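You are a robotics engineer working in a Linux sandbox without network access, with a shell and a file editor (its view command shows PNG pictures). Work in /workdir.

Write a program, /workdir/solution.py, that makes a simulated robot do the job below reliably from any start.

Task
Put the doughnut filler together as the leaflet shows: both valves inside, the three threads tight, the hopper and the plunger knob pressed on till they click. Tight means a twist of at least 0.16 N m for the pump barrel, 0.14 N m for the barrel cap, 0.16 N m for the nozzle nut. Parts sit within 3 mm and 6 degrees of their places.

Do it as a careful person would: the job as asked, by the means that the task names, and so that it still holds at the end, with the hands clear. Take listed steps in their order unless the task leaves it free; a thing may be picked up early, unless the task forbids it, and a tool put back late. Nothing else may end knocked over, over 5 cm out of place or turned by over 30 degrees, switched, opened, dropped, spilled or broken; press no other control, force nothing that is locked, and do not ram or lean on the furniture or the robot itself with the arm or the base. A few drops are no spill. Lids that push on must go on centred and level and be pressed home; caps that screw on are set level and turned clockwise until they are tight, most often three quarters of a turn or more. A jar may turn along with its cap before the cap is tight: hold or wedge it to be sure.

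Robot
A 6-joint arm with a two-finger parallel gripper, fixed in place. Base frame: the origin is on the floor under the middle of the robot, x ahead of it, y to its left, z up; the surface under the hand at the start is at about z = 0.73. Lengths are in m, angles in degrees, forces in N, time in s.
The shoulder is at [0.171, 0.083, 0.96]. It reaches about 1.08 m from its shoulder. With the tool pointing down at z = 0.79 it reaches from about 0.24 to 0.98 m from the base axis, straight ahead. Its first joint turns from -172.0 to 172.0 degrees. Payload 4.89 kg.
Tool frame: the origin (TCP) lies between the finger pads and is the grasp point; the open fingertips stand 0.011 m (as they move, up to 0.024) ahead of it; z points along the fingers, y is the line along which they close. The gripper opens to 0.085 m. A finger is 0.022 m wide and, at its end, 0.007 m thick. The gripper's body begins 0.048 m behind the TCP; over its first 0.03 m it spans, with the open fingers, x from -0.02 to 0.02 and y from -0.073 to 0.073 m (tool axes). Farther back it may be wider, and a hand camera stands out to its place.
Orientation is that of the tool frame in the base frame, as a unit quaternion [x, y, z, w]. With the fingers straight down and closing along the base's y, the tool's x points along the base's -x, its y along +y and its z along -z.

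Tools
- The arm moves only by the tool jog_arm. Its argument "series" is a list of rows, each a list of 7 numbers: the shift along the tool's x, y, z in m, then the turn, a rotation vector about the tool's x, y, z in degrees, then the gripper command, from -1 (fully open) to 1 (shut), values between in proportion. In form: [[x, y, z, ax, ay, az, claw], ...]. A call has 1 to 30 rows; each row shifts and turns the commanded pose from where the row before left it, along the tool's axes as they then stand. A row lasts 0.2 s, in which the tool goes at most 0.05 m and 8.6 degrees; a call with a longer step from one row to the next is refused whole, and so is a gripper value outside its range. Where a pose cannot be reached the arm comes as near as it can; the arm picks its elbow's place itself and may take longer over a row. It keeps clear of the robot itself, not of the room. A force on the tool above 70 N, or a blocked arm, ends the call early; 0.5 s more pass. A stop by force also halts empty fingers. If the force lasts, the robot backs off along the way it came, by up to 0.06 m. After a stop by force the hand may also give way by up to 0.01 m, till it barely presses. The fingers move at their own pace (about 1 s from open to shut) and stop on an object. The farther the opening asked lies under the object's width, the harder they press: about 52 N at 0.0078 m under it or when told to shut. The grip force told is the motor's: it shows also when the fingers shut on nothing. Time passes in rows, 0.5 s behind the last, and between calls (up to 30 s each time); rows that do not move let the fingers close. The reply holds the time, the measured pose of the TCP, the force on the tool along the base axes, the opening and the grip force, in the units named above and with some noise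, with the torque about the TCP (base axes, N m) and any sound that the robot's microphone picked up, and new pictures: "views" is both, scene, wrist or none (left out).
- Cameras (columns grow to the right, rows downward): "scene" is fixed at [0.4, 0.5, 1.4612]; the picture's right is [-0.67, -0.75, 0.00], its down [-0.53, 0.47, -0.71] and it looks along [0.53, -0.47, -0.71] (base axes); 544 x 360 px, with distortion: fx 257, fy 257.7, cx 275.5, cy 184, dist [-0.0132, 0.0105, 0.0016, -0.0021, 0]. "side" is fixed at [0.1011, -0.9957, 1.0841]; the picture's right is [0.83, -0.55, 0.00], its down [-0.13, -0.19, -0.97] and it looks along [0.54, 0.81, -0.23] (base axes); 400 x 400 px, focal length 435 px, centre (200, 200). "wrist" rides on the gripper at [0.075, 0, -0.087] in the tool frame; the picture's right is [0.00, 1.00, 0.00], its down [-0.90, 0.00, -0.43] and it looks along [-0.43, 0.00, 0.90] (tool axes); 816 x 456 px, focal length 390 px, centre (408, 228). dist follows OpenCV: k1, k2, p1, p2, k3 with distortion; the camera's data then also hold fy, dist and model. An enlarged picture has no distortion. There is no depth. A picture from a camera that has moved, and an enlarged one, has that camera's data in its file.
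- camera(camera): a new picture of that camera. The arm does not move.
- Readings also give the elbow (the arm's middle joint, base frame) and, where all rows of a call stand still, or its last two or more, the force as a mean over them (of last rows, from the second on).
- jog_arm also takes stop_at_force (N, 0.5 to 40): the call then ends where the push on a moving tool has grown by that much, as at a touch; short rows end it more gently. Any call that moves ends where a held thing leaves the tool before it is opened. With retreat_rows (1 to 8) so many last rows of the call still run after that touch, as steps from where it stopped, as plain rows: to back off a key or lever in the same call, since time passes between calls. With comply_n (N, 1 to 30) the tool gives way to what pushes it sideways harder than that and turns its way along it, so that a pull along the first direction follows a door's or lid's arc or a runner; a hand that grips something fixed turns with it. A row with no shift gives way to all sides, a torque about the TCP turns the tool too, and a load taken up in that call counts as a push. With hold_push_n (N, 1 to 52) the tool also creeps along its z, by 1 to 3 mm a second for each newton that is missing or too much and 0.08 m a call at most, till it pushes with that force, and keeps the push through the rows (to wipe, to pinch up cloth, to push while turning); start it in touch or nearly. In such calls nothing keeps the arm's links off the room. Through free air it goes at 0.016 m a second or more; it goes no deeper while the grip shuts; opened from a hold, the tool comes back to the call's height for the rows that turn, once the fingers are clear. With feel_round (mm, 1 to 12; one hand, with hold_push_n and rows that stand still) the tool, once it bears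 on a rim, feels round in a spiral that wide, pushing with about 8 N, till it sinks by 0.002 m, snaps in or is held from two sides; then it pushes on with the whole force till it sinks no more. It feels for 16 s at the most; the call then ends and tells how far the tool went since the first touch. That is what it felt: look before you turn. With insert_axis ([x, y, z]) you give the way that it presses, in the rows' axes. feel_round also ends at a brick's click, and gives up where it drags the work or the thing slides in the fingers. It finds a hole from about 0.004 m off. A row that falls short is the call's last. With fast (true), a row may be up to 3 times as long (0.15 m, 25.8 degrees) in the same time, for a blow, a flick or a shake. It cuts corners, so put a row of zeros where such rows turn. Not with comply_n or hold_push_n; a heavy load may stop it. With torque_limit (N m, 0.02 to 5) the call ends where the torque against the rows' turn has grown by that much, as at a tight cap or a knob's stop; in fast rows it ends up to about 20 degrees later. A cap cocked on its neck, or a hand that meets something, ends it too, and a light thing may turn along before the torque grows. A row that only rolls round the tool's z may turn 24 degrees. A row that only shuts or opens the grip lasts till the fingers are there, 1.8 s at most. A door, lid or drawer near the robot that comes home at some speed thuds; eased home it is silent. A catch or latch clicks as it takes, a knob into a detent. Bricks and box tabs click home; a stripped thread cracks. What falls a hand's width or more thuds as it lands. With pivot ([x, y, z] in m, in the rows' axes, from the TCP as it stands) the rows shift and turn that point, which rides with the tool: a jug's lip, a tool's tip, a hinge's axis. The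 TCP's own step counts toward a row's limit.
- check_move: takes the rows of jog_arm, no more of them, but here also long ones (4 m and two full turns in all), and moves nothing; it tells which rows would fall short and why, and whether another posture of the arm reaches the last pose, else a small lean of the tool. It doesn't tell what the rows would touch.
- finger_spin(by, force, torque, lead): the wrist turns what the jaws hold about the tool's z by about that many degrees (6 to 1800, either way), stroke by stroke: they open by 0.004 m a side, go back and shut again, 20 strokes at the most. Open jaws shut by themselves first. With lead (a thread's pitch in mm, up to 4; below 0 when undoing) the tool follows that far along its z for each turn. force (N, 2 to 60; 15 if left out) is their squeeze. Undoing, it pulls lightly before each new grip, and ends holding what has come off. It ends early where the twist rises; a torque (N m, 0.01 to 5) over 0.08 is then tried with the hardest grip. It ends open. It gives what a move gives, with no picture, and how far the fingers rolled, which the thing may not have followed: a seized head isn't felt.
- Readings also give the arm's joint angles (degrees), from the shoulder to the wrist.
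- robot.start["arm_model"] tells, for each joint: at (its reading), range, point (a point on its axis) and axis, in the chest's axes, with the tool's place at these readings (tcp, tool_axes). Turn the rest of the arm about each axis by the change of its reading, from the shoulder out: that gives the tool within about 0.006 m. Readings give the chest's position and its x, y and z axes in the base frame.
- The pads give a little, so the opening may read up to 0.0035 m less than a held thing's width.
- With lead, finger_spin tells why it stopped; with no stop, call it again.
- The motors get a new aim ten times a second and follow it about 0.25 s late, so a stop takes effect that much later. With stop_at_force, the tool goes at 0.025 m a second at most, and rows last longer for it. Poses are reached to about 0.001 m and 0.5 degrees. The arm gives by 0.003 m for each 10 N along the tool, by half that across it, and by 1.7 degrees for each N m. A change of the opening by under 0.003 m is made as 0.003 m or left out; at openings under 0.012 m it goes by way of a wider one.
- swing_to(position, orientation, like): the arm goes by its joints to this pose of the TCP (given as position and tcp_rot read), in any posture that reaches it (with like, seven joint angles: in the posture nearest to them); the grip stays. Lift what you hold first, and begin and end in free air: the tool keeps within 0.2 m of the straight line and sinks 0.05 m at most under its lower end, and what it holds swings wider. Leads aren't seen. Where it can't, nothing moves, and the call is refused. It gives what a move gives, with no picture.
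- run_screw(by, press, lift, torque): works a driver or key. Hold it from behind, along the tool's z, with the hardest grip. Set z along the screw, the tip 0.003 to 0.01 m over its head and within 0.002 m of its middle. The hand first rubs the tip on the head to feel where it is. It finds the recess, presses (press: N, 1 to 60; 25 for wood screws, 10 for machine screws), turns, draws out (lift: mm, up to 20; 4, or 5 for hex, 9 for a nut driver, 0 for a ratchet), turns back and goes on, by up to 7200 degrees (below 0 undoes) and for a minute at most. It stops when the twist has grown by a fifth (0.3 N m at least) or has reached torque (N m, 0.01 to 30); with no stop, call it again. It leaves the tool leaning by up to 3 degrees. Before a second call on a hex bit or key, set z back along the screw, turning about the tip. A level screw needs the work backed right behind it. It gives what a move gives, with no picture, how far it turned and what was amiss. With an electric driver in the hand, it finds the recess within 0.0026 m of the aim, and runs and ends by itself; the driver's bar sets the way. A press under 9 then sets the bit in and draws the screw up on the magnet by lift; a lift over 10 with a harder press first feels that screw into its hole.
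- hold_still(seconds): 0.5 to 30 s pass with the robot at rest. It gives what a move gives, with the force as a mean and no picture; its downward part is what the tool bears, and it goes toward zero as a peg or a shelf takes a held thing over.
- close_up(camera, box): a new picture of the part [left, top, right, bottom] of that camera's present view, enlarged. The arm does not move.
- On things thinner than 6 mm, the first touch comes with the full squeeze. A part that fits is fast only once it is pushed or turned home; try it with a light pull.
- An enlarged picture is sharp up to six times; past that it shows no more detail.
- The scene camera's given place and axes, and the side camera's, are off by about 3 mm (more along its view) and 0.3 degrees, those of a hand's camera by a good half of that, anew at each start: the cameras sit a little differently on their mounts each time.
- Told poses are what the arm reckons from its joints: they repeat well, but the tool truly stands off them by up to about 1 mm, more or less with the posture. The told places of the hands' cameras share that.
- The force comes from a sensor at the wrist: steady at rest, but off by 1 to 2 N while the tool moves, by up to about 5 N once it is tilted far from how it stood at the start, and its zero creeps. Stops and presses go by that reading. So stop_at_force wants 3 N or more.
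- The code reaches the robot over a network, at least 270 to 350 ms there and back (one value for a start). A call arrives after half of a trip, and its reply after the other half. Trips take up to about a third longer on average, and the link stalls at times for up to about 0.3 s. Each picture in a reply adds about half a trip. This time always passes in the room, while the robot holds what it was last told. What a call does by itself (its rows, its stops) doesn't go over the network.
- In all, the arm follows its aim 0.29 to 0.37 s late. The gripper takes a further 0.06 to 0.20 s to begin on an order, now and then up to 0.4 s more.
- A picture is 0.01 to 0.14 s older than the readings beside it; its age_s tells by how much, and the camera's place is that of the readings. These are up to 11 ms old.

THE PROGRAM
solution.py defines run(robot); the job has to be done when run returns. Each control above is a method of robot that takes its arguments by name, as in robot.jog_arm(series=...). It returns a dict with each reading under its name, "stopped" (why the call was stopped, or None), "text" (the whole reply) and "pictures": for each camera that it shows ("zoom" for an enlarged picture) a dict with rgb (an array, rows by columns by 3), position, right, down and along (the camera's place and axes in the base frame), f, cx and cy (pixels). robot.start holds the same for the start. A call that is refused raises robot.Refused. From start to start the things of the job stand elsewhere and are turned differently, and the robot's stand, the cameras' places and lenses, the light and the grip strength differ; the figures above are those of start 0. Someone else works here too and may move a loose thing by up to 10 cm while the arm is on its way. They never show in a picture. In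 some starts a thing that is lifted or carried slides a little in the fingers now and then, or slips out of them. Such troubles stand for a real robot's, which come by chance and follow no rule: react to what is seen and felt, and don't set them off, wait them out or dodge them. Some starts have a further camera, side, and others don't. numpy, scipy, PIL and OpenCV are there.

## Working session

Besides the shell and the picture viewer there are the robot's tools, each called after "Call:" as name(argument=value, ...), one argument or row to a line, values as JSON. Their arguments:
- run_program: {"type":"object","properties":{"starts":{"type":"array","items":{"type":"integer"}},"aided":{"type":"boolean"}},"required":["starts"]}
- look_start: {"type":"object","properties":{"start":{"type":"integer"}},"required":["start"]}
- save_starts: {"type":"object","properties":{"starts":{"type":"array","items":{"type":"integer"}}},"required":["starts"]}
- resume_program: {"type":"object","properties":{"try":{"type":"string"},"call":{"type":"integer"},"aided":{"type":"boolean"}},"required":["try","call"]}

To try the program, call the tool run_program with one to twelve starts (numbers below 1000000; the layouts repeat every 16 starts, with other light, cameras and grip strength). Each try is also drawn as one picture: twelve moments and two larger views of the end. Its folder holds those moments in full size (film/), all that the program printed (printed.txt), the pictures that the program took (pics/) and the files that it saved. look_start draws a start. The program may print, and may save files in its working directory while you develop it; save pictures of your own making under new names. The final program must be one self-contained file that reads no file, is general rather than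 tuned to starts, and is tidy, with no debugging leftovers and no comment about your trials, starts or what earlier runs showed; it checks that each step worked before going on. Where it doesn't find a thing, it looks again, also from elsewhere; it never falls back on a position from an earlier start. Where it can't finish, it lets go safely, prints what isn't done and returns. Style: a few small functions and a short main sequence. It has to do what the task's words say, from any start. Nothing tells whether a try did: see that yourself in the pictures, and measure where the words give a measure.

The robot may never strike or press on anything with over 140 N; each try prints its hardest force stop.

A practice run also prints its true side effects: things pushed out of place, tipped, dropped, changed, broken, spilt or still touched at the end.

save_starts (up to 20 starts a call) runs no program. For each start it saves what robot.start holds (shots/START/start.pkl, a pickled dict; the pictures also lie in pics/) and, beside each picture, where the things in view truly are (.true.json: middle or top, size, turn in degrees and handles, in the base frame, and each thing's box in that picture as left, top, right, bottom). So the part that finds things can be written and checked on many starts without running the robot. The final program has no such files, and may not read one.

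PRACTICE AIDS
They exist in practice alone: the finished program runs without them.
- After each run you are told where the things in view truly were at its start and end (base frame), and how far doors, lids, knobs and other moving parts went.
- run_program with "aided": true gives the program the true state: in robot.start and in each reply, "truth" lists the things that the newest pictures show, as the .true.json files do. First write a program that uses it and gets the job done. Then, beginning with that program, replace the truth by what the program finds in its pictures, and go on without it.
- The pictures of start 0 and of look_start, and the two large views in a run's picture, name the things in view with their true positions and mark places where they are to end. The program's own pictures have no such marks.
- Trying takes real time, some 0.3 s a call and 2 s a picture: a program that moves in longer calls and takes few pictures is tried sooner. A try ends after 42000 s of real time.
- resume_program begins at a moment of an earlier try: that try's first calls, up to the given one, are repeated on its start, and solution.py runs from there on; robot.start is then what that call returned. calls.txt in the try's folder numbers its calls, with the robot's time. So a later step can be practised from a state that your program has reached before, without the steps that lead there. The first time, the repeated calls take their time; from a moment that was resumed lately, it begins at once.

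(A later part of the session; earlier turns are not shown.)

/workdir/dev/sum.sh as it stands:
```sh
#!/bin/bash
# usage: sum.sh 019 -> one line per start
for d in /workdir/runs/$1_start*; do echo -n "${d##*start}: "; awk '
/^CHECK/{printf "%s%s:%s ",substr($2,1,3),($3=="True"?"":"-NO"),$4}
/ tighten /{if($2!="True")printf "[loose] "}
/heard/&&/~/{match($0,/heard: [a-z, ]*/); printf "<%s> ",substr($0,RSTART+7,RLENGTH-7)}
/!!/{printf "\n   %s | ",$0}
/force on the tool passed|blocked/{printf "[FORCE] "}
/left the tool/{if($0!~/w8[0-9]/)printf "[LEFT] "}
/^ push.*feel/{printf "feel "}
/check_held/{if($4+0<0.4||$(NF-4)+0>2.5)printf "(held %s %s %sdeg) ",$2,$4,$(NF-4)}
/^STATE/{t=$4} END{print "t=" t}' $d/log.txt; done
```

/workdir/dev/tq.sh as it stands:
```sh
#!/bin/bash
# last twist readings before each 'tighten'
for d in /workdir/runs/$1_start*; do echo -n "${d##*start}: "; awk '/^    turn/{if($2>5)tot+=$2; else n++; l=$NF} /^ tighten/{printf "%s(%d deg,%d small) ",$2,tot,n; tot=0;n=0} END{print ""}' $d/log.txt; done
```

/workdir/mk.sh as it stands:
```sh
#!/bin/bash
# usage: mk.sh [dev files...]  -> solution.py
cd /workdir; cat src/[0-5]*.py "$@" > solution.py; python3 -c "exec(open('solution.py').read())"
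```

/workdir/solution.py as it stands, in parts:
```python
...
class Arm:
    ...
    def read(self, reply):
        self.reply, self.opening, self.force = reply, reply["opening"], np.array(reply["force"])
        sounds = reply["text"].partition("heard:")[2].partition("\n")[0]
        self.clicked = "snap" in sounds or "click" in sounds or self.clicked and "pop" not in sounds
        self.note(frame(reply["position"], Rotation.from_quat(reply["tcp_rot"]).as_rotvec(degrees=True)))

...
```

Call:
run_program(
  starts=[182,183,184,185,186,187,188,189],
)

```text
start 182: the program ran to its end; ended at 1915 s after 992 calls; force stops 0; side effects: none; picture: runs/046_start182/film.png
truly, at the start (base frame, m): filler base middle [0.735, 0.112, 0.76], turned 78.0 degrees; valve middle [0.571, 0.14, 0.748], turned 47.0 degrees; valve middle [0.615, 0.189, 0.748], turned -71.0 degrees; piston middle [0.926, -0.032, 0.791], turned -123.0 degrees; return spring middle [0.887, 0.073, 0.745], turned 60.0 degrees; filling nozzle middle [0.752, -0.125, 0.772], turned 139.0 degrees; hopper lid middle [0.676, 0.561, 0.747], turned 145.0 degrees; pump barrel middle [0.578, 0.022, 0.749], turned -8.0 degrees; barrel cap middle [0.879, -0.15, 0.738], turned -116.0 degrees; plunger knob middle [0.542, 0.238, 0.744], turned -51.0 degrees; nozzle nut middle [0.63, -0.106, 0.738], turned 19.0 degrees; hopper middle [0.882, 0.573, 0.77], turned -78.0 degrees; draining board middle [0.748, 0.39, 0.739], turned -90.0 degrees
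truly, at the end (base frame, m): filler base middle [0.735, 0.112, 0.76], turned 78.0 degrees; valve middle [0.752, 0.194, 0.789], turned 48.0 degrees; valve middle [0.719, 0.037, 0.789], turned -91.0 degrees; piston middle [0.737, 0.124, 0.837], turned -113.0 degrees; return spring middle [0.738, 0.124, 0.866], turned 65.0 degrees; filling nozzle middle [0.752, 0.194, 0.827], turned 159.0 degrees; hopper lid middle [0.718, 0.038, 0.921], turned 105.0 degrees; pump barrel middle [0.737, 0.124, 0.808], turned -132.0 degrees; barrel cap middle [0.737, 0.124, 0.843], turned -21.0 degrees; plunger knob middle [0.737, 0.124, 0.898], turned -62.0 degrees; nozzle nut middle [0.752, 0.194, 0.784], turned 155.0 degrees; hopper middle [0.719, 0.038, 0.846], turned 79.0 degrees; piston holder middle [0.926, -0.032, 0.741], turned -123.0 degrees; leaflet middle [1.021, 0.246, 0.863], turned -91.0 degrees; order ticket middle [0.698, -0.268, 0.769], turned -90.0 degrees; ticket holder middle [0.698, -0.268, 0.742], turned -90.0 degrees

start 183: the program ran to its end; ended at 1906 s after 1042 calls; force stops 0; side effects: none; picture: runs/046_start183/film.png
truly, at the start (base frame, m): filler base middle [0.579, 0.139, 0.76], turned 93.0 degrees; valve middle [0.683, 0.126, 0.748], turned 96.0 degrees; valve middle [0.65, 0.587, 0.748], turned -20.0 degrees; piston middle [0.71, -0.039, 0.791], turned -98.0 degrees; return spring middle [0.329, 0.013, 0.745], turned -136.0 degrees; filling nozzle middle [0.704, 0.258, 0.772], turned -166.0 degrees; hopper lid middle [0.415, 0.648, 0.747], turned 7.0 degrees; pump barrel middle [0.415, 0.089, 0.749], turned 30.0 degrees; barrel cap middle [0.383, 0.33, 0.738], turned 28.0 degrees; plunger knob middle [0.615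, -0.119, 0.744], turned -79.0 degrees; nozzle nut middle [0.535, -0.083, 0.738], turned -6.0 degrees; hopper middle [0.672, 0.38, 0.802], turned -101.0 degrees
truly, at the end (base frame, m): filler base middle [0.577, 0.139, 0.76], turned 94.0 degrees; valve middle [0.583, 0.064, 0.789], turned 87.0 degrees; valve middle [0.572, 0.223, 0.789], turned -49.0 degrees; piston middle [0.576, 0.151, 0.837], turned -78.0 degrees; return spring middle [0.576, 0.151, 0.866], turned -7.0 degrees; filling nozzle middle [0.572, 0.223, 0.827], turned -133.0 degrees; hopper lid middle [0.582, 0.064, 0.921], turned -53.0 degrees; pump barrel middle [0.577, 0.151, 0.808], turned -133.0 degrees; barrel cap middle [0.577, 0.151, 0.843], turned 73.0 degrees; plunger knob middle [0.576, 0.151, 0.898], turned -49.0 degrees; nozzle nut middle [0.572, 0.223, 0.784], turned 108.0 degrees; hopper middle [0.582, 0.064, 0.846], turned -131.0 degrees; piston holder middle [0.71, -0.039, 0.741], turned -98.0 degrees; leaflet middle [0.866, 0.184, 0.863], turned -92.0 degrees; order ticket middle [0.548, -0.218, 0.769], turned -90.0 degrees; draining board middle [0.626, 0.378, 0.739], turned -100.0 degrees

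start 184: the program ran to its end; ended at 2149 s after 1141 calls; force stops 0; side effects: none; picture: runs/046_start184/film.png
truly, at the start (base frame, m): filler base middle [0.529, -0.253, 0.76], turned 13.0 degrees; valve middle [0.784, -0.154, 0.748], turned -143.0 degrees; valve middle [0.717, -0.234, 0.748], turned 157.0 degrees; piston middle [0.771, -0.482, 0.791], turned -71.0 degrees; return spring middle [0.576, -0.394, 0.745], turned -114.0 degrees; filling nozzle middle [0.358, -0.416, 0.772], turned -45.0 degrees; hopper lid middle [0.729, 0.138, 0.747], turned -145.0 degrees; pump barrel middle [0.645, -0.461, 0.749], turned -36.0 degrees; barrel cap middle [0.429, -0.421, 0.738], turned -4.0 degrees; plunger knob middle [0.535, -0.671, 0.744], turned -34.0 degrees; nozzle nut middle [0.716, -0.346, 0.738], turned -121.0 degrees; hopper middle [0.653, -0.068, 0.802], turned -95.0 degrees; draining board middle [0.607, -0.076, 0.739], turned -95.0 degrees
truly, at the end (base frame, m): filler base middle [0.529, -0.253, 0.76], turned 13.0 degrees; valve middle [0.455, -0.271, 0.789], turned 167.0 degrees; valve middle [0.611, -0.236, 0.789], turned 144.0 degrees; piston middle [0.54, -0.25, 0.837], turned -71.0 degrees; return spring middle [0.541, -0.251, 0.866], turned -105.0 degrees; filling nozzle middle [0.61, -0.235, 0.827], turned -16.0 degrees; hopper lid middle [0.454, -0.27, 0.921], turned 166.0 degrees; pump barrel middle [0.54, -0.251, 0.808], turned -129.0 degrees; barrel cap middle [0.54, -0.251, 0.843], turned 85.0 degrees; plunger knob middle [0.54, -0.25, 0.898], turned -34.0 degrees; nozzle nut middle [0.611, -0.235, 0.784], turned 8.0 degrees; hopper middle [0.455, -0.27, 0.846], turned -130.0 degrees; draining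 board middle [0.608, -0.076, 0.739], turned -94.0 degrees

start 185: the program ran to its end; ended at 2134 s after 1143 calls; force stops 0; side effects: none; picture: runs/046_start185/film.png
truly, at the start (base frame, m): filler base middle [0.425, -0.16, 0.76], turned 178.0 degrees; valve middle [0.462, -0.27, 0.748], turned 150.0 degrees; valve middle [0.713, -0.184, 0.748], turned -26.0 degrees; piston middle [0.664, -0.512, 0.791], turned -99.0 degrees; return spring middle [0.64, -0.601, 0.745], turned -167.0 degrees; filling nozzle middle [0.629, -0.249, 0.772], turned 32.0 degrees; hopper lid middle [0.607, 0.23, 0.747], turned -71.0 degrees; pump barrel middle [0.425, -0.473, 0.749], turned -156.0 degrees; barrel cap middle [0.418, -0.339, 0.738], turned -29.0 degrees; plunger knob middle [0.549, -0.289, 0.744], turned 129.0 degrees; nozzle nut middle [0.389, -0.557, 0.738], turned -173.0 degrees; hopper middle [0.614, 0.076, 0.775], turned -147.0 degrees; draining board middle [0.643, -0.013, 0.739], turned -90.0 degrees
truly, at the end (base frame, m): filler base middle [0.424, -0.16, 0.76], turned 178.0 degrees; valve middle [0.34, -0.157, 0.789], turned 90.0 degrees; piston middle [0.412, -0.159, 0.837], turned -91.0 degrees; return spring middle [0.411, -0.159, 0.866], turned -146.0 degrees; filling nozzle middle [0.34, -0.157, 0.827], turned 4.0 degrees; hopper lid middle [0.5, -0.162, 0.921], turned -121.0 degrees; pump barrel middle [0.412, -0.159, 0.808], turned -131.0 degrees; barrel cap middle [0.412, -0.159, 0.843], turned 59.0 degrees; plunger knob middle [0.412, -0.159, 0.898], turned 124.0 degrees; nozzle nut middle [0.34, -0.157, 0.784], turned -66.0 degrees; hopper middle [0.5, -0.162, 0.846], turned 51.0 degrees; draining board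 middle [0.643, -0.013, 0.739], turned -90.0 degrees; leaflet middle [0.853, -0.315, 0.863], turned -93.0 degrees
knob: the knob is not where it was

start 186: the program ran to its end; ended at 2161 s after 1177 calls; force stops 0; side effects: none; picture: runs/046_start186/film.png
truly, at the start (base frame, m): filler base middle [0.571, -0.237, 0.76], turned -90.0 degrees; valve middle [0.463, 0.021, 0.748], turned 104.0 degrees; valve middle [0.669, -0.062, 0.748], turned -112.0 degrees; piston middle [0.704, -0.376, 0.791], turned -113.0 degrees; return spring middle [0.568, -0.489, 0.745], turned -139.0 degrees; filling nozzle middle [0.402, -0.233, 0.772], turned 16.0 degrees; hopper lid middle [0.348, 0.143, 0.747], turned -99.0 degrees; pump barrel middle [0.691, -0.228, 0.749], turned 143.0 degrees; barrel cap middle [0.779, -0.555, 0.738], turned 105.0 degrees; plunger knob middle [0.465, -0.346, 0.744], turned 178.0 degrees; nozzle nut middle [0.66, -0.464, 0.738], turned -10.0 degrees; hopper middle [0.437, -0.071, 0.77], turned -12.0 degrees; draining board middle [0.598, 0.04, 0.739], turned -90.0 degrees
truly, at the end (base frame, m): filler base middle [0.571, -0.237, 0.76], turned -90.0 degrees; valve middle [0.571, -0.161, 0.789], turned 14.0 degrees; valve middle [0.572, -0.321, 0.789], turned -138.0 degrees; piston middle [0.571, -0.249, 0.837], turned -120.0 degrees; return spring middle [0.571, -0.249, 0.866], turned -129.0 degrees; filling nozzle middle [0.572, -0.321, 0.827], turned 26.0 degrees; hopper lid middle [0.571, -0.161, 0.921], turned -28.0 degrees; pump barrel middle [0.571, -0.249, 0.808], turned 166.0 degrees; barrel cap middle [0.571, -0.249, 0.843], turned 132.0 degrees; plunger knob middle [0.571, -0.249, 0.898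], turned -163.0 degrees; nozzle nut middle [0.572, -0.321, 0.784], turned 119.0 degrees; hopper middle [0.571, -0.161, 0.846], turned 49.0 degrees; draining board middle [0.598, 0.04, 0.739], turned -90.0 degrees; leaflet middle [0.861, -0.233, 0.863], turned -88.0 degrees; piston holder middle [0.704, -0.376, 0.741], turned -113.0 degrees

start 187: the program ran to its end; ended at 1909 s after 1040 calls; force stops 0; side effects: none; picture: runs/046_start187/film.png
truly, at the start (base frame, m): filler base middle [0.579, -0.289, 0.76], turned -86.0 degrees; valve middle [0.734, -0.158, 0.748], turned 115.0 degrees; valve middle [0.461, -0.241, 0.748], turned -66.0 degrees; piston middle [0.753, -0.522, 0.791], turned -52.0 degrees; return spring middle [0.74, -0.317, 0.745], turned -140.0 degrees; filling nozzle middle [0.707, -0.372, 0.772], turned 92.0 degrees; hopper lid middle [0.645, 0.126, 0.747], turned 120.0 degrees; pump barrel middle [0.55, -0.506, 0.749], turned -171.0 degrees; barrel cap middle [0.395, -0.276, 0.738], turned -4.0 degrees; plunger knob middle [0.359, -0.441, 0.744], turned -131.0 degrees; nozzle nut middle [0.335, -0.539, 0.738], turned 167.0 degrees; hopper middle [0.406, -0.11, 0.77], turned 160.0 degrees
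truly, at the end (base frame, m): filler base middle [0.58, -0.289, 0.76], turned -86.0 degrees; valve middle [0.575, -0.214, 0.789], turned 94.0 degrees; valve middle [0.586, -0.373, 0.789], turned -65.0 degrees; piston middle [0.58, -0.301, 0.837], turned -42.0 degrees; return spring middle [0.58, -0.3, 0.866], turned -150.0 degrees; filling nozzle middle [0.586, -0.373, 0.827], turned 82.0 degrees; hopper lid middle [0.574, -0.213, 0.921], turned 80.0 degrees; pump barrel middle [0.58, -0.301, 0.808], turned -140.0 degrees; barrel cap middle [0.58, -0.301, 0.843], turned 91.0 degrees; plunger knob middle [0.58, -0.301, 0.898], turned -101.0 degrees; nozzle nut middle [0.586, -0.373, 0.784], turned -94.0 degrees; hopper middle [0.574, -0.213, 0.846], turned 62.0 degrees; draining board middle [0.599, -0.06, 0.739], turned -90.0 degrees; leaflet middle [0.874, -0.244, 0.863], turned -89.0 degrees
hopper: the hopper is not where it was

start 188: the program ran to its end; ended at 1966 s after 1051 calls; force stops 0; side effects: none; picture: runs/046_start188/film.png
truly, at the start (base frame, m): filler base middle [0.635, -0.118, 0.76], turned -88.0 degrees; valve middle [0.464, -0.062, 0.748], turned -4.0 degrees; valve middle [0.574, -0.276, 0.748], turned 36.0 degrees; piston middle [0.719, -0.397, 0.791], turned -88.0 degrees; return spring middle [0.656, -0.324, 0.745], turned -37.0 degrees; filling nozzle middle [0.526, -0.171, 0.772], turned 151.0 degrees; hopper lid middle [0.556, 0.259, 0.747], turned -52.0 degrees; pump barrel middle [0.897, -0.42, 0.749], turned -166.0 degrees; barrel cap middle [0.532, -0.479, 0.738], turned 144.0 degrees; plunger knob middle [0.475, -0.263, 0.744], turned 180.0 degrees; nozzle nut middle [0.366, -0.367, 0.738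], turned 109.0 degrees; hopper middle [0.731, 0.217, 0.77], turned 124.0 degrees; order ticket middle [0.598, -0.568, 0.769], turned -90.0 degrees; ticket holder middle [0.598, -0.568, 0.742], turned -90.0 degrees; sealed chocolate doughnut middle [0.571, -0.681, 0.77], turned -90.0 degrees; sealed pineapple doughnut middle [0.628, -0.681, 0.77], turned -90.0 degrees
truly, at the end (base frame, m): filler base middle [0.634, -0.118, 0.76], turned -88.0 degrees; valve middle [0.633, -0.042, 0.789], turned 6.0 degrees; valve middle [0.637, -0.202, 0.789], turned 46.0 degrees; piston middle [0.634, -0.13, 0.837], turned -79.0 degrees; return spring middle [0.634, -0.13, 0.866], turned -26.0 degrees; filling nozzle middle [0.637, -0.201, 0.827], turned 162.0 degrees; hopper lid middle [0.633, -0.042, 0.921], turned -83.0 degrees; pump barrel middle [0.635, -0.13, 0.808], turned 34.0 degrees; barrel cap middle [0.635, -0.13, 0.843], turned -118.0 degrees; plunger knob middle [0.634, -0.13, 0.898], turned -160.0 degrees; nozzle nut middle [0.637, -0.202, 0.784], turned -131.0 degrees; hopper middle [0.632, -0.042, 0.846], turned 68.0 degrees; draining board middle [0.648, 0.09, 0.739], turned -90.0 degrees; leaflet middle [0.888, -0.127, 0.863], turned -86.0 degrees

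start 189: the program ran to its end; ended at 2064 s after 1124 calls; force stops 0; side effects: none; picture: runs/046_start189/film.png
truly, at the start (base frame, m): filler base middle [0.578, -0.185, 0.76], turned -90.0 degrees; valve middle [0.411, -0.045, 0.748], turned -146.0 degrees; valve middle [0.512, 0.156, 0.748], turned 124.0 degrees; piston middle [0.677, -0.389, 0.791], turned -88.0 degrees; return spring middle [0.56, -0.51, 0.745], turned -19.0 degrees; filling nozzle middle [0.614, -0.512, 0.772], turned 63.0 degrees; hopper lid middle [0.576, 0.251, 0.747], turned 162.0 degrees; pump barrel middle [0.69, -0.229, 0.749], turned -78.0 degrees; barrel cap middle [0.702, -0.14, 0.738], turned 4.0 degrees; plunger knob middle [0.435, -0.443, 0.744], turned -65.0 degrees; nozzle nut middle [0.606, -0.366, 0.738], turned -88.0 degrees; hopper middle [0.389, -0.203, 0.77], turned 78.0 degrees; draining board middle [0.598, 0.04, 0.739], turned -90.0 degrees
truly, at the end (base frame, m): filler base middle [0.578, -0.185, 0.76], turned -90.0 degrees; valve middle [0.579, -0.109, 0.789], turned -166.0 degrees; valve middle [0.578, -0.27, 0.789], turned 84.0 degrees; piston middle [0.578, -0.196, 0.837], turned -80.0 degrees; return spring middle [0.579, -0.196, 0.866], turned -76.0 degrees; filling nozzle middle [0.578, -0.269, 0.827], turned 72.0 degrees; hopper lid middle [0.578, -0.109, 0.921], turned 122.0 degrees; pump barrel middle [0.578, -0.197, 0.808], turned 60.0 degrees; barrel cap middle [0.578, -0.197, 0.843], turned 63.0 degrees; plunger knob middle [0.578, -0.196, 0.898], turned -35.0 degrees; nozzle nut middle [0.578, -0.269, 0.784], turned 111.0 degrees; hopper middle [0.578, -0.109, 0.846], turned 44.0 degrees; draining board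 middle [0.598, 0.04, 0.739], turned -90.0 degrees; leaflet middle [0.859, -0.249, 0.863], turned -86.0 degrees; piston holder middle [0.677, -0.389, 0.741], turned -88.0 degrees
valve: stopped in row 8: the held thing left the tool; the commanded pose is now the measured one
```

```bash
cd /workdir; dev/sum.sh 046 | cut -c1-260; dev/tq.sh 046; python - <<'EOF'
import glob,cv2,numpy as np,re
d='runs/046_start185/'
fs=sorted(glob.glob(d+'o*_valve_check.jpg'))[:1]+sorted(glob.glob(d+'o*_lid_insert.jpg')+glob.glob(d+'o*_hopper_insert.jpg'))[-1:]
print(fs); cv2.imwrite('tmp/m.png',np.hstack([cv2.resize(cv2.imread(f),(612,342)) for f in fs]))
EOF
```

```text
182: val:-0.6 val:-0.8 noz:1.0 nut:0.0 bar:-0.7 pis:0.0 feel cap:-0.6 spr:0.7 <snap> kno:-0.3 <snap> hop:-0.2 lid:-0.2 t=1914.7
183: val:-0.0 val:-0.3 noz:0.4 feel nut:0.4 bar:-0.1 pis:0.1 feel cap:0.6 spr:-1.2 <snap> kno:0.6 <snap> hop:-0.3 lid:0.4 t=1905.7
184: val:-0.2 val:0.6 noz:0.4 nut:0.6 bar:-0.3 pis:0.6 feel cap:0.5 spr:0.9 feel <snap> kno:0.7 <snap> hop:-0.1 feel lid:0.1 t=2148.1
185: val:0.6 val:0.3 noz:0.8 feel nut:0.7 bar:-0.3 pis:0.2 cap:1.2 spr:-0.5 
     !! grasp the knob is not where it was | kno-NO:-153.0 <snap> kno:0.9 <snap> hop:0.1 lid:0.5 t=2132.8
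186: val:1.1 val:0.8 noz:0.5 nut:1.0 (held barrel 0.74 3.0deg) bar:1.0 pis:0.0 cap:0.7 (held spring 0.68 3.3deg) (held spring 0.68 3.5deg) spr:0.5 <snap> kno:1.4 <snap> hop:-0.0 lid:0.1 t=2160.2
187: val:-0.3 val:-0.2 noz:0.9 nut:0.1 bar:-0.1 pis:0.5 cap:0.4 (held spring 0.65 2.6deg) spr:0.5 <snap> kno:0.3 
     !! fetch the hopper is not where it was | hop-NO:-34.3 <snap> hop:-0.2 lid:0.7 t=1908.0
188: val:0.4 val:0.3 noz:-0.2 nut:0.4 bar:-0.2 pis:-0.1 cap:0.6 (held spring 0.66 3.8deg) (held spring 0.69 4.0deg) spr:-1.2 <snap> kno:0.7 <snap> hop:-0.1 (held lid 0.35 0.0deg) lid:-0.1 t=1965.6
189: [LEFT] 
     !! insert stopped in row 8: the held thing left the tool; the commanded pose is now the measured one | [LEFT] val-NO:11.2 val:-0.2 val:-0.3 noz:-0.3 nut:0.2 (held barrel 0.74 3.1deg) bar:-0.9 pis:0.5 cap:0.4 spr:-0.0 <snap> kno:0.3 feel <snap> hop:-0.2 li
182: True(720 deg,2 small) True(720 deg,3 small) True(720 deg,2 small) 
183: True(720 deg,3 small) True(720 deg,6 small) True(720 deg,3 small) 
184: True(720 deg,2 small) True(720 deg,3 small) True(720 deg,11 small) 
185: True(720 deg,4 small) True(720 deg,5 small) True(720 deg,16 small) 
186: True(720 deg,15 small) True(720 deg,8 small) True(720 deg,25 small) 
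187: True(720 deg,1 small) True(720 deg,3 small) True(720 deg,2 small) 
188: True(720 deg,8 small) True(720 deg,6 small) True(720 deg,11 small) 
189: True(720 deg,8 small) True(720 deg,4 small) True(720 deg,8 small) 
['runs/046_start185/o007_valve_check.jpg', 'runs/046_start185/o119_hopper_insert.jpg']
```

View /workdir/tmp/m.png

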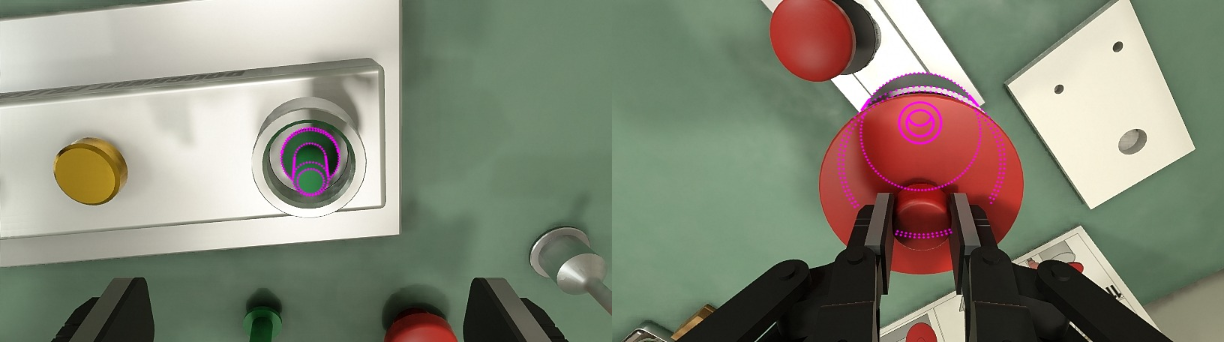

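```bash
cd /workdir; for r in 036 037 041 042 046; do echo -n "$r: "; dev/sum.sh $r | grep -o "feel \(<[a-z]*> \)*[a-z]*:" | sed 's/<[a-z]*> //' | sort | uniq -c | tr -s ' \n' ' '; echo; done; for s in 182 183 184; do grep -B5 -A1 "^ push.*feel" runs/046_start$s/log.txt | grep -v "~\|base insert" | cut -c1-150; echo; done | head -60
```

```text
036:  3 feel cap: 1 feel hop: 1 feel lid: 3 feel nut: 
037:  3 feel cap: 2 feel lid: 1 feel nut: 
041:  2 feel cap: 4 feel nut: 
042:  4 feel cap: 1 feel hop: 2 feel nut: 1 feel spr: 
046:  3 feel cap: 1 feel hop: 1 feel kno: 1 feel lid: 2 feel nut: 
   fit#75 piston insert 0.67 moved [0.1, 0.1, 0.0] 0.0 tilt 1.3 z 50.0
 lower gap 10.4 off [-0.6, 0.1] tilt 0.0 t1285 z140.7 F[-0.4, -0.8, 1.0] w47.6/56
 push 10 feel t1291 z134.6 F[-0.8, -1.2, 1.4] w47.6/55 foot 109.3 
    turn 30.0 yaw 129.9 z134.4 F[-0.6, -0.1, 2.9] T[-0.08, -0.0, 0.04]

   fit#30 nozzle insert 0.42 moved [0.6, 0.1, -0.0] 0.0 tilt 0.3 z 55.4
 lower gap 7.7 off [0.1, 0.3] tilt 0.0 t429 z81.6 F[0.4, -2.4, -1.2] w41.6/52
 push 10 feel t441 z76.1 F[-0.2, -2.0, 1.0] w40.8/48 foot 48.8 
    turn 30.0 yaw 140.6 z75.7 F[0.3, -1.1, 4.9] T[-0.05, 0.01, -0.03]
--
   fit#77 piston insert 0.64 moved [-0.6, 0.2, -0.0] 0.0 tilt 0.5 z 50.1
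 lower gap 10.4 off [0.1, -0.5] tilt 0.0 t1297 z140.9 F[-0.8, -1.2, 0.5] w48.1/52
 push 10 feel t1301 z134.7 F[0.0, -1.5, -0.2] w48.1/52 foot 109.2 
    turn 30.0 yaw 129.9 z134.5 F[-0.9, -0.3, 2.8] T[-0.05, -0.08, 0.03]

   fit#87 piston insert 0.59 moved [-0.0, 0.2, -0.0] 0.0 tilt 1.1 z 50.6
 lower gap 10.5 off [0.1, -0.8] tilt 0.0 t1474 z140.5 F[-0.5, 0.8, 0.4] w47.9/43
 push 10 feel t1480 z134.2 F[-0.4, 0.4, 0.4] w47.9/44 foot 109.1 
    turn 30.0 yaw 90.5 z134.0 F[-0.3, 0.0, 2.9] T[0.05, 0.05, 0.03]
--
   fit#107 piston insert 0.4 moved [0.4, -0.1, 0.0] 0.0 tilt 1.1 z 50.6
 lower gap 10.5 off [-0.1, 1.0] tilt 0.0 t1919 z201.6 F[-1.4, 1.0, -1.0] w38.8/43
 push 10 feel t1930 z193.5 F[0.7, 2.5, 0.3] w38.8/43 foot 155.4 
 push 12  t1933 z193.2 F[0.9, 4.1, 13.5] w38.8/43 foot 155.1 mean force: [1.02, 4.01, 11.35]
--
   fit#126 hopper insert 0.82 moved [0.2, 0.4, -0.0] 0.0 tilt 0.3 z 50.4
 lower gap 5.1 off [0.5, 0.6] tilt 0.0 t2111 z223.9 F[-0.6, 0.4, -1.3] w25.5/45
 push 10 feel t2118 z219.4 F[0.8, -0.1, 0.6] w25.5/45 foot 175.0 
 push 12  t2121 z219.0 F[-0.8, 1.9, 9.5] w25.5/45 foot 174.6 mean force: [-0.98, 2.22, 11.02]
```

```bash
cd /workdir; ./mk.sh; cp -r src tmp/src_ctx9c; wc -l solution.py; awk 'length>120' solution.py; grep -n "open(\|pickle\|truth\|log(\|imwrite\|time\.\|print(" solution.py; python -m pyflakes solution.py 2>&1 | head; python - <<'EOF'
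import ast,re
s=open('/workdir/solution.py').read(); t=ast.parse(s)
names=[n.name for n in ast.walk(t) if isinstance(n,(ast.FunctionDef,ast.ClassDef))]+[x.id for n in t.body if isinstance(n,ast.Assign) for y in n.targets for x in ast.walk(y) if isinstance(x,ast.Name)]+[a.name for n in t.body if isinstance(n,ast.ImportFrom) for a in n.names]
print('unused:',[n for n in names if len(re.findall(r'\b'+n+r'\b',s))<2])
print('longest:',sorted(((n.end_lineno-n.lineno+1,n.name) for n in ast.walk(t) if isinstance(n,ast.FunctionDef)),reverse=True)[:5])
EOF
grep -n "#" solution.py | grep -v -- "-----"; sed -n '/    def set_camera/,/    def shift/p' solution.py
```

```text
1487 solution.py
427:    red, green, blue = np.log(np.float32(rgb) + 2).transpose(2, 0, 1)
1440:        print(f"{part.kind}: {trouble}")
1465:            print(f"{step.kind}: {trouble}")
1485:        print(f"Stopped: {trouble}. Not done:", ", ".join(step.kind for step in STEPS[len(fitter.mounted):]))
python3.13: No module named pyflakes
unused: []
longest: [(27, 'guesses'), (23, 'mount'), (23, 'insert'), (23, 'find_again'), (23, 'find')]
405:# Colour, and the tilts at which a thing rests on the bench; the first ones are the usual ones.
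414:# Tilts at which a long part may lean on something after a fall.
417:# Where in another thing a part may stand.
1027:# The fingers' middle line crosses the part's axis at height, or passes it at side, and ends inset beyond (mm).
1415:# Heights of the part's foot over the bench (mm): where it meets its mate and where it ends. Lowered with force (N),
1416:# it may still be slack (mm) above its seat. That is taken up by fix, which turns the hand by up to sweep.
    def set_camera(self, turn):
        """Sets the camera right on views of the base from three sides; tells whether they all agree then."""
        views = self.views_around(self.base.at(40, -8), 0.13, (turn - 120, turn, turn + 120))
        mount = calibrate(self.base, views, self.arm.camera)
        agree = all(settle(Thing("base", self.base.pose), [view], [], [0.4]) > 0.5 for view in views)
        if agree:
            self.arm.mount = mount
        return agree

    def find_base(self):
        """Looks over the bench, from other places too if need be, until it is sure of the base; gives those views."""
        for offset in (0, 8, -8):
            views = self.overview(offset)
            self.tint = bench_tint(views)
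            survey = Survey(views, self.tint)
            score, self.base = survey.find("base", [])
            if score > SEEN:
                self.things, self.clutter = [self.base], survey.clutter([self.base])
                if self.set_camera(3 * offset):
                    return views
        raise Trouble("the base is not to be found")

    def take_stock(self, kinds):
        """Surveys the bench and finds a thing of each kind."""
        arm, views = self.arm, self.find_base()
        for view in views:
            view.pose = view.hand[0].pose @ arm.mount @ arm.camera
        survey, doubtful = Survey(views, self.tint), []
        for kind in kinds:
            score, thing = survey.find(kind, self.things)
            if score > SURE:
                self.things.append(thing)
            elif kind in GRIPS or kind == "holder":
                doubtful.append(kind)
        self.clutter, self.surface = survey.clutter(self.things), survey.bare
        for kind in doubtful:
            self.things += filter(None, [self.seek(kind, survey, self.things)[1]])
        self.clutter = survey.clutter(self.things)

    def confirm(self, thing, known):
        """Fits a thing to views from close by; tells how well it matches."""
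        views = self.inspect(thing)
        return settle_any_way(thing, views, known) * has_colour(thing, views, self.tint)

    def seek(self, kind, survey, known):
        """Finds a thing in a survey, however it lies, and makes sure of it from close by; gives a score and it."""
        tried, found = [], [(0, None)]

        def rate(guess, others):
            if (score := self.confirm(guess, others)) > SEEN:
                found.append((score - 0.15 * (self.clutter[cells_of(guess.middle)] > 0), guess))
                found.sort(key=lambda pair: -pair[0])

        while len(tried) < 3 and found[0][0] < CERTAIN and (guess := survey.find(kind, known + tried, fallen=True)[1]):
            tried.append(Thing(kind, guess.pose))
            with suppress(Trouble):
                rate(guess, known)
                if found[0][0] < CERTAIN:
                    views = self.views_around(tried[-1].middle, 0.16, (-110, 0, 110))
                    unmoved = [thing for thing in known if thing not in self.next_to(tried[-1])]
                    score, guess = Survey(views, self.tint).find(kind, unmoved, fallen=True)
                    if score > SEEN / 2:
                        rate(guess, unmoved)
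        return found[0]

    def spare(self, kind):
        """A thing of this kind that is not mounted yet; if none is known, it looks over the bench again."""
        thing = next((thing for thing in self.loose() if thing.kind == kind), None)
        if thing is None:
            thing = self.seek(kind, Survey(self.overview(8), self.tint), self.things)[1]
            if thing is None:
                raise Trouble(f"no {kind} is to be found")
            self.things.append(thing)
            self.clutter[widened(height_map([thing]), 0.02) > 0] = 0
        return thing

    def survey_round(self, thing):
        place = thing.middle * (1, 1, 0) + BENCH * UP
        return Survey(self.views_around(place, 0.26, (-130, -45, 45, 130)), self.tint)

    def find_again(self, thing):
        """Looks round a thing's last place, then all over, for it, for what it stood in and for parts knocked aside."""
        away, scores = {other: distance(other.middle[:2], thing.middle[:2]) for other in self.things}, Counter()
        stands = [other for other in self.things if (thing.kind, other.kind) in STANDS and away[other] < 0.06]

        def update(sought, survey, known):
            score, found = self.seek(sought.kind, survey, known)
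            if score > scores[sought]:
                scores[sought] = score
                self.shift(sought, found.pose)

        for wide in (False, True):
            with suppress(Trouble):
                survey = Survey(self.overview(), self.tint) if wide else self.survey_round(thing)
                for sought in [*stands, thing]:
                    update(sought, survey, self.others(sought, thing))
                for part in self.loose(thing):
                    seen, others = wide or away[part] < 0.25, self.others(part)
                    if part in self.next_to(thing) or seen and survey.match(Thing(part.kind, part.pose), others) < 0.2:
                        update(part, self.survey_round(part), others)
            if scores[thing] > (0 if wide else CERTAIN):
                return
        raise Trouble(f"the {thing.kind} is not to be found")

    def shift(self, thing, pose):
```

Call:
run_program(
  starts=[190,191,192,193,194,195,196,197],
)

```text
start 190: the program ran to its end; ended at 2048 s after 1129 calls; force stops 0; side effects: none; picture: runs/047_start190/film.png
truly, at the start (base frame, m): filler base middle [0.626, -0.16, 0.76], turned 88.0 degrees; valve middle [0.743, -0.071, 0.748], turned -66.0 degrees; valve middle [0.769, -0.161, 0.748], turned -14.0 degrees; piston middle [0.715, -0.507, 0.791], turned -87.0 degrees; return spring middle [0.632, -0.338, 0.745], turned 17.0 degrees; filling nozzle middle [0.761, -0.343, 0.772], turned 162.0 degrees; hopper lid middle [0.806, 0.259, 0.747], turned 179.0 degrees; pump barrel middle [0.552, -0.332, 0.749], turned -43.0 degrees; barrel cap middle [0.655, -0.422, 0.738], turned 105.0 degrees; plunger knob middle [0.736, -0.272, 0.744], turned 58.0 degrees; nozzle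 nut middle [0.459, -0.206, 0.738], turned -111.0 degrees; hopper middle [0.72, 0.071, 0.802], turned -114.0 degrees; draining board middle [0.674, 0.079, 0.739], turned -114.0 degrees
truly, at the end (base frame, m): filler base middle [0.626, -0.159, 0.76], turned 88.0 degrees; valve middle [0.63, -0.076, 0.789], turned -67.0 degrees; valve middle [0.623, -0.236, 0.789], turned -34.0 degrees; piston middle [0.626, -0.147, 0.837], turned -67.0 degrees; return spring middle [0.626, -0.147, 0.866], turned 9.0 degrees; filling nozzle middle [0.629, -0.075, 0.827], turned -178.0 degrees; hopper lid middle [0.623, -0.235, 0.921], turned 129.0 degrees; pump barrel middle [0.626, -0.147, 0.808], turned -151.0 degrees; barrel cap middle [0.626, -0.147, 0.843], turned -162.0 degrees; plunger knob middle [0.626, -0.147, 0.898], turned 57.0 degrees; nozzle nut middle [0.629, -0.075, 0.784], turned -27.0 degrees; hopper middle [0.623, -0.235, 0.846], turned -149.0 degrees; leaflet middle [0.967, -0.185, 0.863], turned -90.0 degrees; piston holder middle [0.715, -0.507, 0.741], turned -87.0 degrees; draining board middle [0.674, 0.078, 0.739], turned -114.0 degrees

start 191: the program ran to its end; ended at 2973 s after 1464 calls; force stops 0; side effects: none; picture: runs/047_start191/film.png
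truly, at the start (base frame, m): filler base middle [0.555, 0.22, 0.76], turned -152.0 degrees; valve middle [0.496, 0.492, 0.752], turned -94.0 degrees; valve middle [0.72, 0.303, 0.748], turned -46.0 degrees; piston middle [0.86, 0.214, 0.791], turned -31.0 degrees; return spring middle [0.956, 0.236, 0.745], turned 23.0 degrees; filling nozzle middle [0.918, 0.053, 0.772], turned -86.0 degrees; hopper lid middle [0.348, 0.602, 0.747], turned 43.0 degrees; pump barrel middle [0.979, 0.185, 0.749], turned -127.0 degrees; barrel cap middle [0.746, 0.169, 0.738], turned 130.0 degrees; plunger knob middle [0.782, 0.107, 0.744], turned 8.0 degrees; nozzle nut middle [0.711, 0.0, 0.738], turned 153.0 degrees; hopper middle [0.611, 0.488, 0.775], turned 15.0 degrees; piston holder middle [0.86, 0.214, 0.741], turned -31.0 degrees; leaflet middle [0.814, 0.482, 0.863], turned -45.0 degrees; draining board middle [0.48, 0.452, 0.739], turned -35.0 degrees
truly, at the end (base frame, m): filler base middle [0.555, 0.22, 0.76], turned -152.0 degrees; valve middle [0.481, 0.181, 0.789], turned -119.0 degrees; valve middle [0.623, 0.255, 0.789], turned -141.0 degrees; piston middle [0.544, 0.214, 0.837], turned -36.0 degrees; return spring middle [0.544, 0.214, 0.866], turned -36.0 degrees; filling nozzle middle [0.481, 0.181, 0.827], turned -66.0 degrees; hopper lid middle [0.622, 0.256, 0.921], turned 1.0 degrees; pump barrel middle [0.545, 0.215, 0.808], turned 132.0 degrees; barrel cap middle [0.545, 0.215, 0.843], turned -122.0 degrees; plunger knob middle [0.544, 0.214, 0.898], turned 18.0 degrees; nozzle nut middle [0.481, 0.181, 0.784], turned -108.0 degrees; hopper middle [0.622, 0.256, 0.846], turned 98.0 degrees; leaflet middle [0.814, 0.482, 0.863], turned -45.0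 degrees; draining board middle [0.48, 0.452, 0.739], turned -35.0 degrees; piston holder middle [0.86, 0.214, 0.741], turned -31.0 degrees
valve: the valve is not where it was
barrel: stopped in row 4: the held thing left the tool; the commanded pose is now the measured one
barrel: stopped in row 7: the held thing left the tool; the commanded pose is now the measured one

start 192: the program ran to its end; ended at 2221 s after 1135 calls; force stops 0; side effects: none; picture: runs/047_start192/film.png
truly, at the start (base frame, m): filler base middle [0.576, -0.226, 0.76], turned -24.0 degrees; valve middle [0.779, 0.03, 0.748], turned 116.0 degrees; valve middle [0.687, -0.08, 0.748], turned 26.0 degrees; piston middle [0.734, -0.401, 0.791], turned -105.0 degrees; return spring middle [0.634, -0.546, 0.745], turned -73.0 degrees; filling nozzle middle [0.531, -0.548, 0.772], turned -78.0 degrees; hopper lid middle [0.434, 0.149, 0.747], turned -16.0 degrees; pump barrel middle [0.371, -0.397, 0.749], turned -177.0 degrees; barrel cap middle [0.768, -0.271, 0.738], turned 102.0 degrees; plunger knob middle [0.532, -0.378, 0.744], turned 149.0 degrees; nozzle nut middle [0.812, -0.461, 0.738], turned -2.0 degrees; hopper middle [0.666, 0.129, 0.776], turned 142.0 degrees; draining board middle [0.648, 0.04, 0.739], turned -90.0 degrees
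truly, at the end (base frame, m): filler base middle [0.576, -0.226, 0.76], turned -24.0 degrees; valve middle [0.653, -0.26, 0.789], turned 85.0 degrees; valve middle [0.507, -0.194, 0.789], turned 7.0 degrees; piston middle [0.587, -0.23, 0.837], turned -108.0 degrees; return spring middle [0.588, -0.23, 0.866], turned -24.0 degrees; filling nozzle middle [0.653, -0.26, 0.827], turned -57.0 degrees; hopper lid middle [0.507, -0.194, 0.921], turned -55.0 degrees; pump barrel middle [0.587, -0.231, 0.808], turned -141.0 degrees; barrel cap middle [0.587, -0.231, 0.843], turned 109.0 degrees; plunger knob middle [0.587, -0.23, 0.898], turned 159.0 degrees; nozzle nut middle [0.652, -0.26, 0.784], turned 175.0 degrees; hopper middle [0.507, -0.194, 0.846], turned 36.0 degrees; draining board middle [0.648, 0.04, 0.739], turned -90.0 degrees; piston holder middle [0.734, -0.401, 0.741], turned -105.0 degrees; leaflet middle [0.917, -0.168, 0.863], turned -91.0 degrees
barrel: stopped in row 11: the held thing left the tool; the commanded pose is now the measured one
barrel: the barrel slipped out

start 193: the program ran to its end; ended at 2817 s after 1247 calls; force stops 1, the hardest at 83 N; side effects: none; picture: runs/047_start193/film.png
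truly, at the start (base frame, m): filler base middle [0.589, -0.117, 0.76], turned -6.0 degrees; valve middle [0.558, -0.23, 0.748], turned -6.0 degrees; valve middle [0.62, 0.262, 0.748], turned 168.0 degrees; piston middle [0.598, -0.506, 0.791], turned -80.0 degrees; return spring middle [0.382, -0.195, 0.745], turned 36.0 degrees; filling nozzle middle [0.479, -0.391, 0.772], turned 97.0 degrees; hopper lid middle [0.395, 0.131, 0.747], turned -122.0 degrees; pump barrel middle [0.491, -0.275, 0.749], turned -53.0 degrees; barrel cap middle [0.569, -0.368, 0.738], turned 145.0 degrees; plunger knob middle [0.627, -0.587, 0.744], turned -139.0 degrees; nozzle nut middle [0.501, -0.48, 0.738], turned -124.0 degrees; hopper middle [0.678, 0.148, 0.776], turned -160.0 degrees; draining board middle [0.617, 0.056, 0.739], turned -86.0 degrees; leaflet middle [0.855, -0.236, 0.863], turned -85.0 degrees
truly, at the end (base frame, m): filler base middle [0.595, -0.244, 0.783], turned 2.0 degrees; valve middle [0.52, -0.274, 0.776], turned -1.0 degrees; valve middle [0.68, -0.269, 0.776], turned 175.0 degrees; piston middle [0.609, -0.318, 0.764], turned 15.0 degrees; return spring middle [0.61, -0.348, 0.756], turned -180.0 degrees; filling nozzle middle [0.681, -0.305, 0.765], turned -167.0 degrees; hopper lid middle [0.395, 0.131, 0.747], turned -122.0 degrees; pump barrel middle [0.608, -0.289, 0.771], turned 170.0 degrees; barrel cap middle [0.609, -0.323, 0.762], turned 158.0 degrees; plunger knob middle [0.611, -0.377, 0.75], turned 130.0 degrees; nozzle nut middle [0.68, -0.264, 0.777], turned -5.0 degrees; hopper middle [0.518, -0.53, 0.77], turned 137.0 degrees; draining board middle [0.617, 0.055, 0.739], turned -87.0 degrees; leaflet middle [0.855, -0.236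, 0.863], turned -85.0 degrees
knob: the knob is not where it was
hopper: the hopper has shifted in the fingers
Stopped: the base is not to be found. Not done: hopper, lid

start 194: the program ran to its end; ended at 2038 s after 1096 calls; force stops 0; side effects: none; picture: runs/047_start194/film.png
truly, at the start (base frame, m): filler base middle [0.579, -0.228, 0.76], turned -90.0 degrees; valve middle [0.392, 0.01, 0.748], turned 29.0 degrees; valve middle [0.349, -0.273, 0.748], turned -141.0 degrees; piston middle [0.603, -0.472, 0.791], turned -114.0 degrees; return spring middle [0.536, -0.427, 0.745], turned -17.0 degrees; filling nozzle middle [0.624, -0.549, 0.772], turned 135.0 degrees; hopper lid middle [0.417, 0.131, 0.747], turned -74.0 degrees; pump barrel middle [0.712, -0.604, 0.749], turned 18.0 degrees; barrel cap middle [0.452, -0.468, 0.738], turned 174.0 degrees; plunger knob middle [0.68, -0.344, 0.744], turned -8.0 degrees; nozzle nut middle [0.408, -0.337, 0.738], turned 144.0 degrees; hopper middle [0.648, -0.006, 0.802], turned -86.0 degrees; draining board middle [0.604, -0.021, 0.739], turned -86.0 degrees
truly, at the end (base frame, m): filler base middle [0.579, -0.228, 0.76], turned -90.0 degrees; valve middle [0.579, -0.313, 0.789], turned 109.0 degrees; valve middle [0.58, -0.153, 0.789], turned -111.0 degrees; piston middle [0.579, -0.24, 0.837], turned -105.0 degrees; return spring middle [0.579, -0.24, 0.866], turned -7.0 degrees; filling nozzle middle [0.579, -0.313, 0.827], turned 144.0 degrees; hopper lid middle [0.579, -0.152, 0.921], turned -104.0 degrees; pump barrel middle [0.579, -0.24, 0.808], turned -145.0 degrees; barrel cap middle [0.579, -0.24, 0.843], turned -97.0 degrees; plunger knob middle [0.579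, -0.24, 0.898], turned 22.0 degrees; nozzle nut middle [0.579, -0.312, 0.784], turned -126.0 degrees; hopper middle [0.579, -0.152, 0.846], turned -118.0 degrees; draining board middle [0.604, -0.019, 0.739], turned -85.0 degrees; leaflet middle [0.855, -0.301, 0.863], turned -93.0 degrees; piston holder middle [0.603, -0.472, 0.741], turned -114.0 degrees

start 195: the program ran to its end; ended at 2000 s after 1108 calls; force stops 0; side effects: none; picture: runs/047_start195/film.png
truly, at the start (base frame, m): filler base middle [0.571, -0.112, 0.76], turned -87.0 degrees; valve middle [0.53, 0.404, 0.748], turned 141.0 degrees; valve middle [0.459, -0.108, 0.748], turned 112.0 degrees; piston middle [0.641, -0.298, 0.791], turned -107.0 degrees; return spring middle [0.535, -0.311, 0.745], turned 46.0 degrees; filling nozzle middle [0.783, -0.35, 0.772], turned -167.0 degrees; hopper lid middle [0.666, 0.305, 0.747], turned -106.0 degrees; pump barrel middle [0.508, -0.421, 0.749], turned 149.0 degrees; barrel cap middle [0.387, -0.039, 0.738], turned 39.0 degrees; plunger knob middle [0.687, -0.017, 0.744], turned 180.0 degrees; nozzle nut middle [0.408, -0.213, 0.738], turned -92.0 degrees; hopper middle [0.636, 0.155, 0.802], turned -82.0 degrees; draining board middle [0.593, 0.136, 0.739], turned -82.0 degrees; leaflet middle [0.855, -0.073, 0.863], turned -88.0 degrees
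truly, at the end (base frame, m): filler base middle [0.571, -0.112, 0.76], turned -86.0 degrees; valve middle [0.576, -0.196, 0.789], turned 82.0 degrees; valve middle [0.566, -0.035, 0.789], turned 122.0 degrees; piston middle [0.571, -0.123, 0.838], turned -98.0 degrees; return spring middle [0.571, -0.122, 0.866], turned 67.0 degrees; filling nozzle middle [0.576, -0.195, 0.827], turned -167.0 degrees; hopper lid middle [0.566, -0.035, 0.921], turned -146.0 degrees; pump barrel middle [0.571, -0.124, 0.808], turned 90.0 degrees; barrel cap middle [0.571, -0.124, 0.843], turned -137.0 degrees; plunger knob middle [0.571, -0.123, 0.898], turned 159.0 degrees; nozzle nut middle [0.576, -0.195, 0.784], turned 4.0 degrees; hopper middle [0.566, -0.036, 0.846], turned -122.0 degrees; draining board middle [0.593, 0.136, 0.739], turned -82.0 degrees; leaflet middle [0.855, -0.073, 0.863], turned -88.0 degrees; piston holder middle [0.641, -0.298, 0.741], turned -107.0 degrees

start 196: the program ran to its end; ended at 2279 s after 1188 calls; force stops 0; side effects: none; picture: runs/047_start196/film.png
truly, at the start (base frame, m): filler base middle [0.706, 0.179, 0.76], turned 1.0 degrees; valve middle [0.562, 0.496, 0.748], turned 148.0 degrees; valve middle [0.513, 0.227, 0.748], turned -25.0 degrees; piston middle [0.756, 0.012, 0.791], turned -104.0 degrees; return spring middle [0.767, -0.148, 0.745], turned 63.0 degrees; filling nozzle middle [0.79, -0.088, 0.772], turned 175.0 degrees; hopper lid middle [0.454, 0.526, 0.747], turned 29.0 degrees; pump barrel middle [0.447, -0.058, 0.749], turned 100.0 degrees; barrel cap middle [0.586, 0.052, 0.738], turned 161.0 degrees; plunger knob middle [0.828, 0.059, 0.744], turned -172.0 degrees; nozzle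 nut middle [0.663, 0.02, 0.738], turned 91.0 degrees; hopper middle [0.79, 0.513, 0.775], turned 166.0 degrees; order ticket middle [0.648, -0.218, 0.769], turned -90.0 degrees; ticket holder middle [0.648, -0.218, 0.742], turned -90.0 degrees; sealed chocolate doughnut middle [0.621, -0.331, 0.77], turned -90.0 degrees; sealed pineapple doughnut middle [0.678, -0.331, 0.77], turned -90.0 degrees
truly, at the end (base frame, m): filler base middle [0.706, 0.179, 0.76], turned 1.0 degrees; valve middle [0.79, 0.181, 0.789], turned 118.0 degrees; valve middle [0.63, 0.177, 0.789], turned -35.0 degrees; piston middle [0.718, 0.179, 0.837], turned -95.0 degrees; return spring middle [0.717, 0.179, 0.866], turned 83.0 degrees; filling nozzle middle [0.79, 0.181, 0.827], turned -133.0 degrees; hopper lid middle [0.629, 0.177, 0.921], turned -11.0 degrees; pump barrel middle [0.718, 0.179, 0.808], turned -133.0 degrees; barrel cap middle [0.718, 0.179, 0.843], turned -120.0 degrees; plunger knob middle [0.718, 0.179, 0.898], turned -162.0 degrees; nozzle nut middle [0.79, 0.181, 0.784], turned 44.0 degrees; hopper middle [0.63, 0.177, 0.846], turned 91.0 degrees; draining board middle [0.725, 0.402, 0.739], turned -76.0 degrees; piston holder middle [0.756, 0.012, 0.741], turned -104.0 degrees; leaflet middle [0.967, 0.215, 0.863], turned -90.0 degrees
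nozzle: stopped in row 12: the held thing left the tool; the commanded pose is now the measured one
lid: the lid is not where it was

start 197: the program ran to its end; ended at 2654 s after 1343 calls; force stops 0; side effects: none; picture: runs/047_start197/film.png
truly, at the start (base frame, m): filler base middle [0.578, -0.185, 0.76], turned -90.0 degrees; valve middle [0.401, -0.106, 0.748], turned 109.0 degrees; valve middle [0.762, 0.111, 0.748], turned -167.0 degrees; piston middle [0.636, -0.45, 0.791], turned -69.0 degrees; return spring middle [0.545, -0.369, 0.745], turned 165.0 degrees; filling nozzle middle [0.721, -0.44, 0.772], turned -171.0 degrees; hopper lid middle [0.73, 0.29, 0.747], turned -71.0 degrees; pump barrel middle [0.453, -0.191, 0.749], turned 135.0 degrees; barrel cap middle [0.48, -0.419, 0.738], turned -150.0 degrees; plunger knob middle [0.56, -0.473, 0.744], turned 102.0 degrees; nozzle nut middle [0.663, -0.353, 0.738], turned -61.0 degrees; hopper middle [0.704, -0.168, 0.77], turned -2.0 degrees; draining board middle [0.598, 0.04, 0.739], turned -90.0 degrees; leaflet middle [0.867, -0.185, 0.863], turned -90.0 degrees
truly, at the end (base frame, m): filler base middle [0.578, -0.185, 0.76], turned -90.0 degrees; valve middle [0.578, -0.109, 0.789], turned 94.0 degrees; valve middle [0.579, -0.269, 0.789], turned 154.0 degrees; piston middle [0.578, -0.197, 0.837], turned -49.0 degrees; return spring middle [0.579, -0.196, 0.866], turned -174.0 degrees; filling nozzle middle [0.578, -0.269, 0.827], turned -171.0 degrees; hopper lid middle [0.578, -0.108, 0.921], turned -126.0 degrees; pump barrel middle [0.578, -0.197, 0.808], turned 48.0 degrees; barrel cap middle [0.578, -0.197, 0.843], turned -51.0 degrees; plunger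 knob middle [0.578, -0.197, 0.898], turned 158.0 degrees; nozzle nut middle [0.579, -0.269, 0.784], turned -22.0 degrees; hopper middle [0.578, -0.109, 0.846], turned 28.0 degrees; draining board middle [0.598, 0.04, 0.739], turned -90.0 degrees; leaflet middle [0.867, -0.185, 0.863], turned -90.0 degrees
nut: the nut slipped out
knob: the fingers missed the knob
knob: stopped in row 5: the held thing left the tool; the commanded pose is now the measured one
hopper: stopped in row 8: the held thing left the tool; the commanded pose is now the measured one
lid: stopped in row 6: the held thing left the tool; the commanded pose is now the measured one
```

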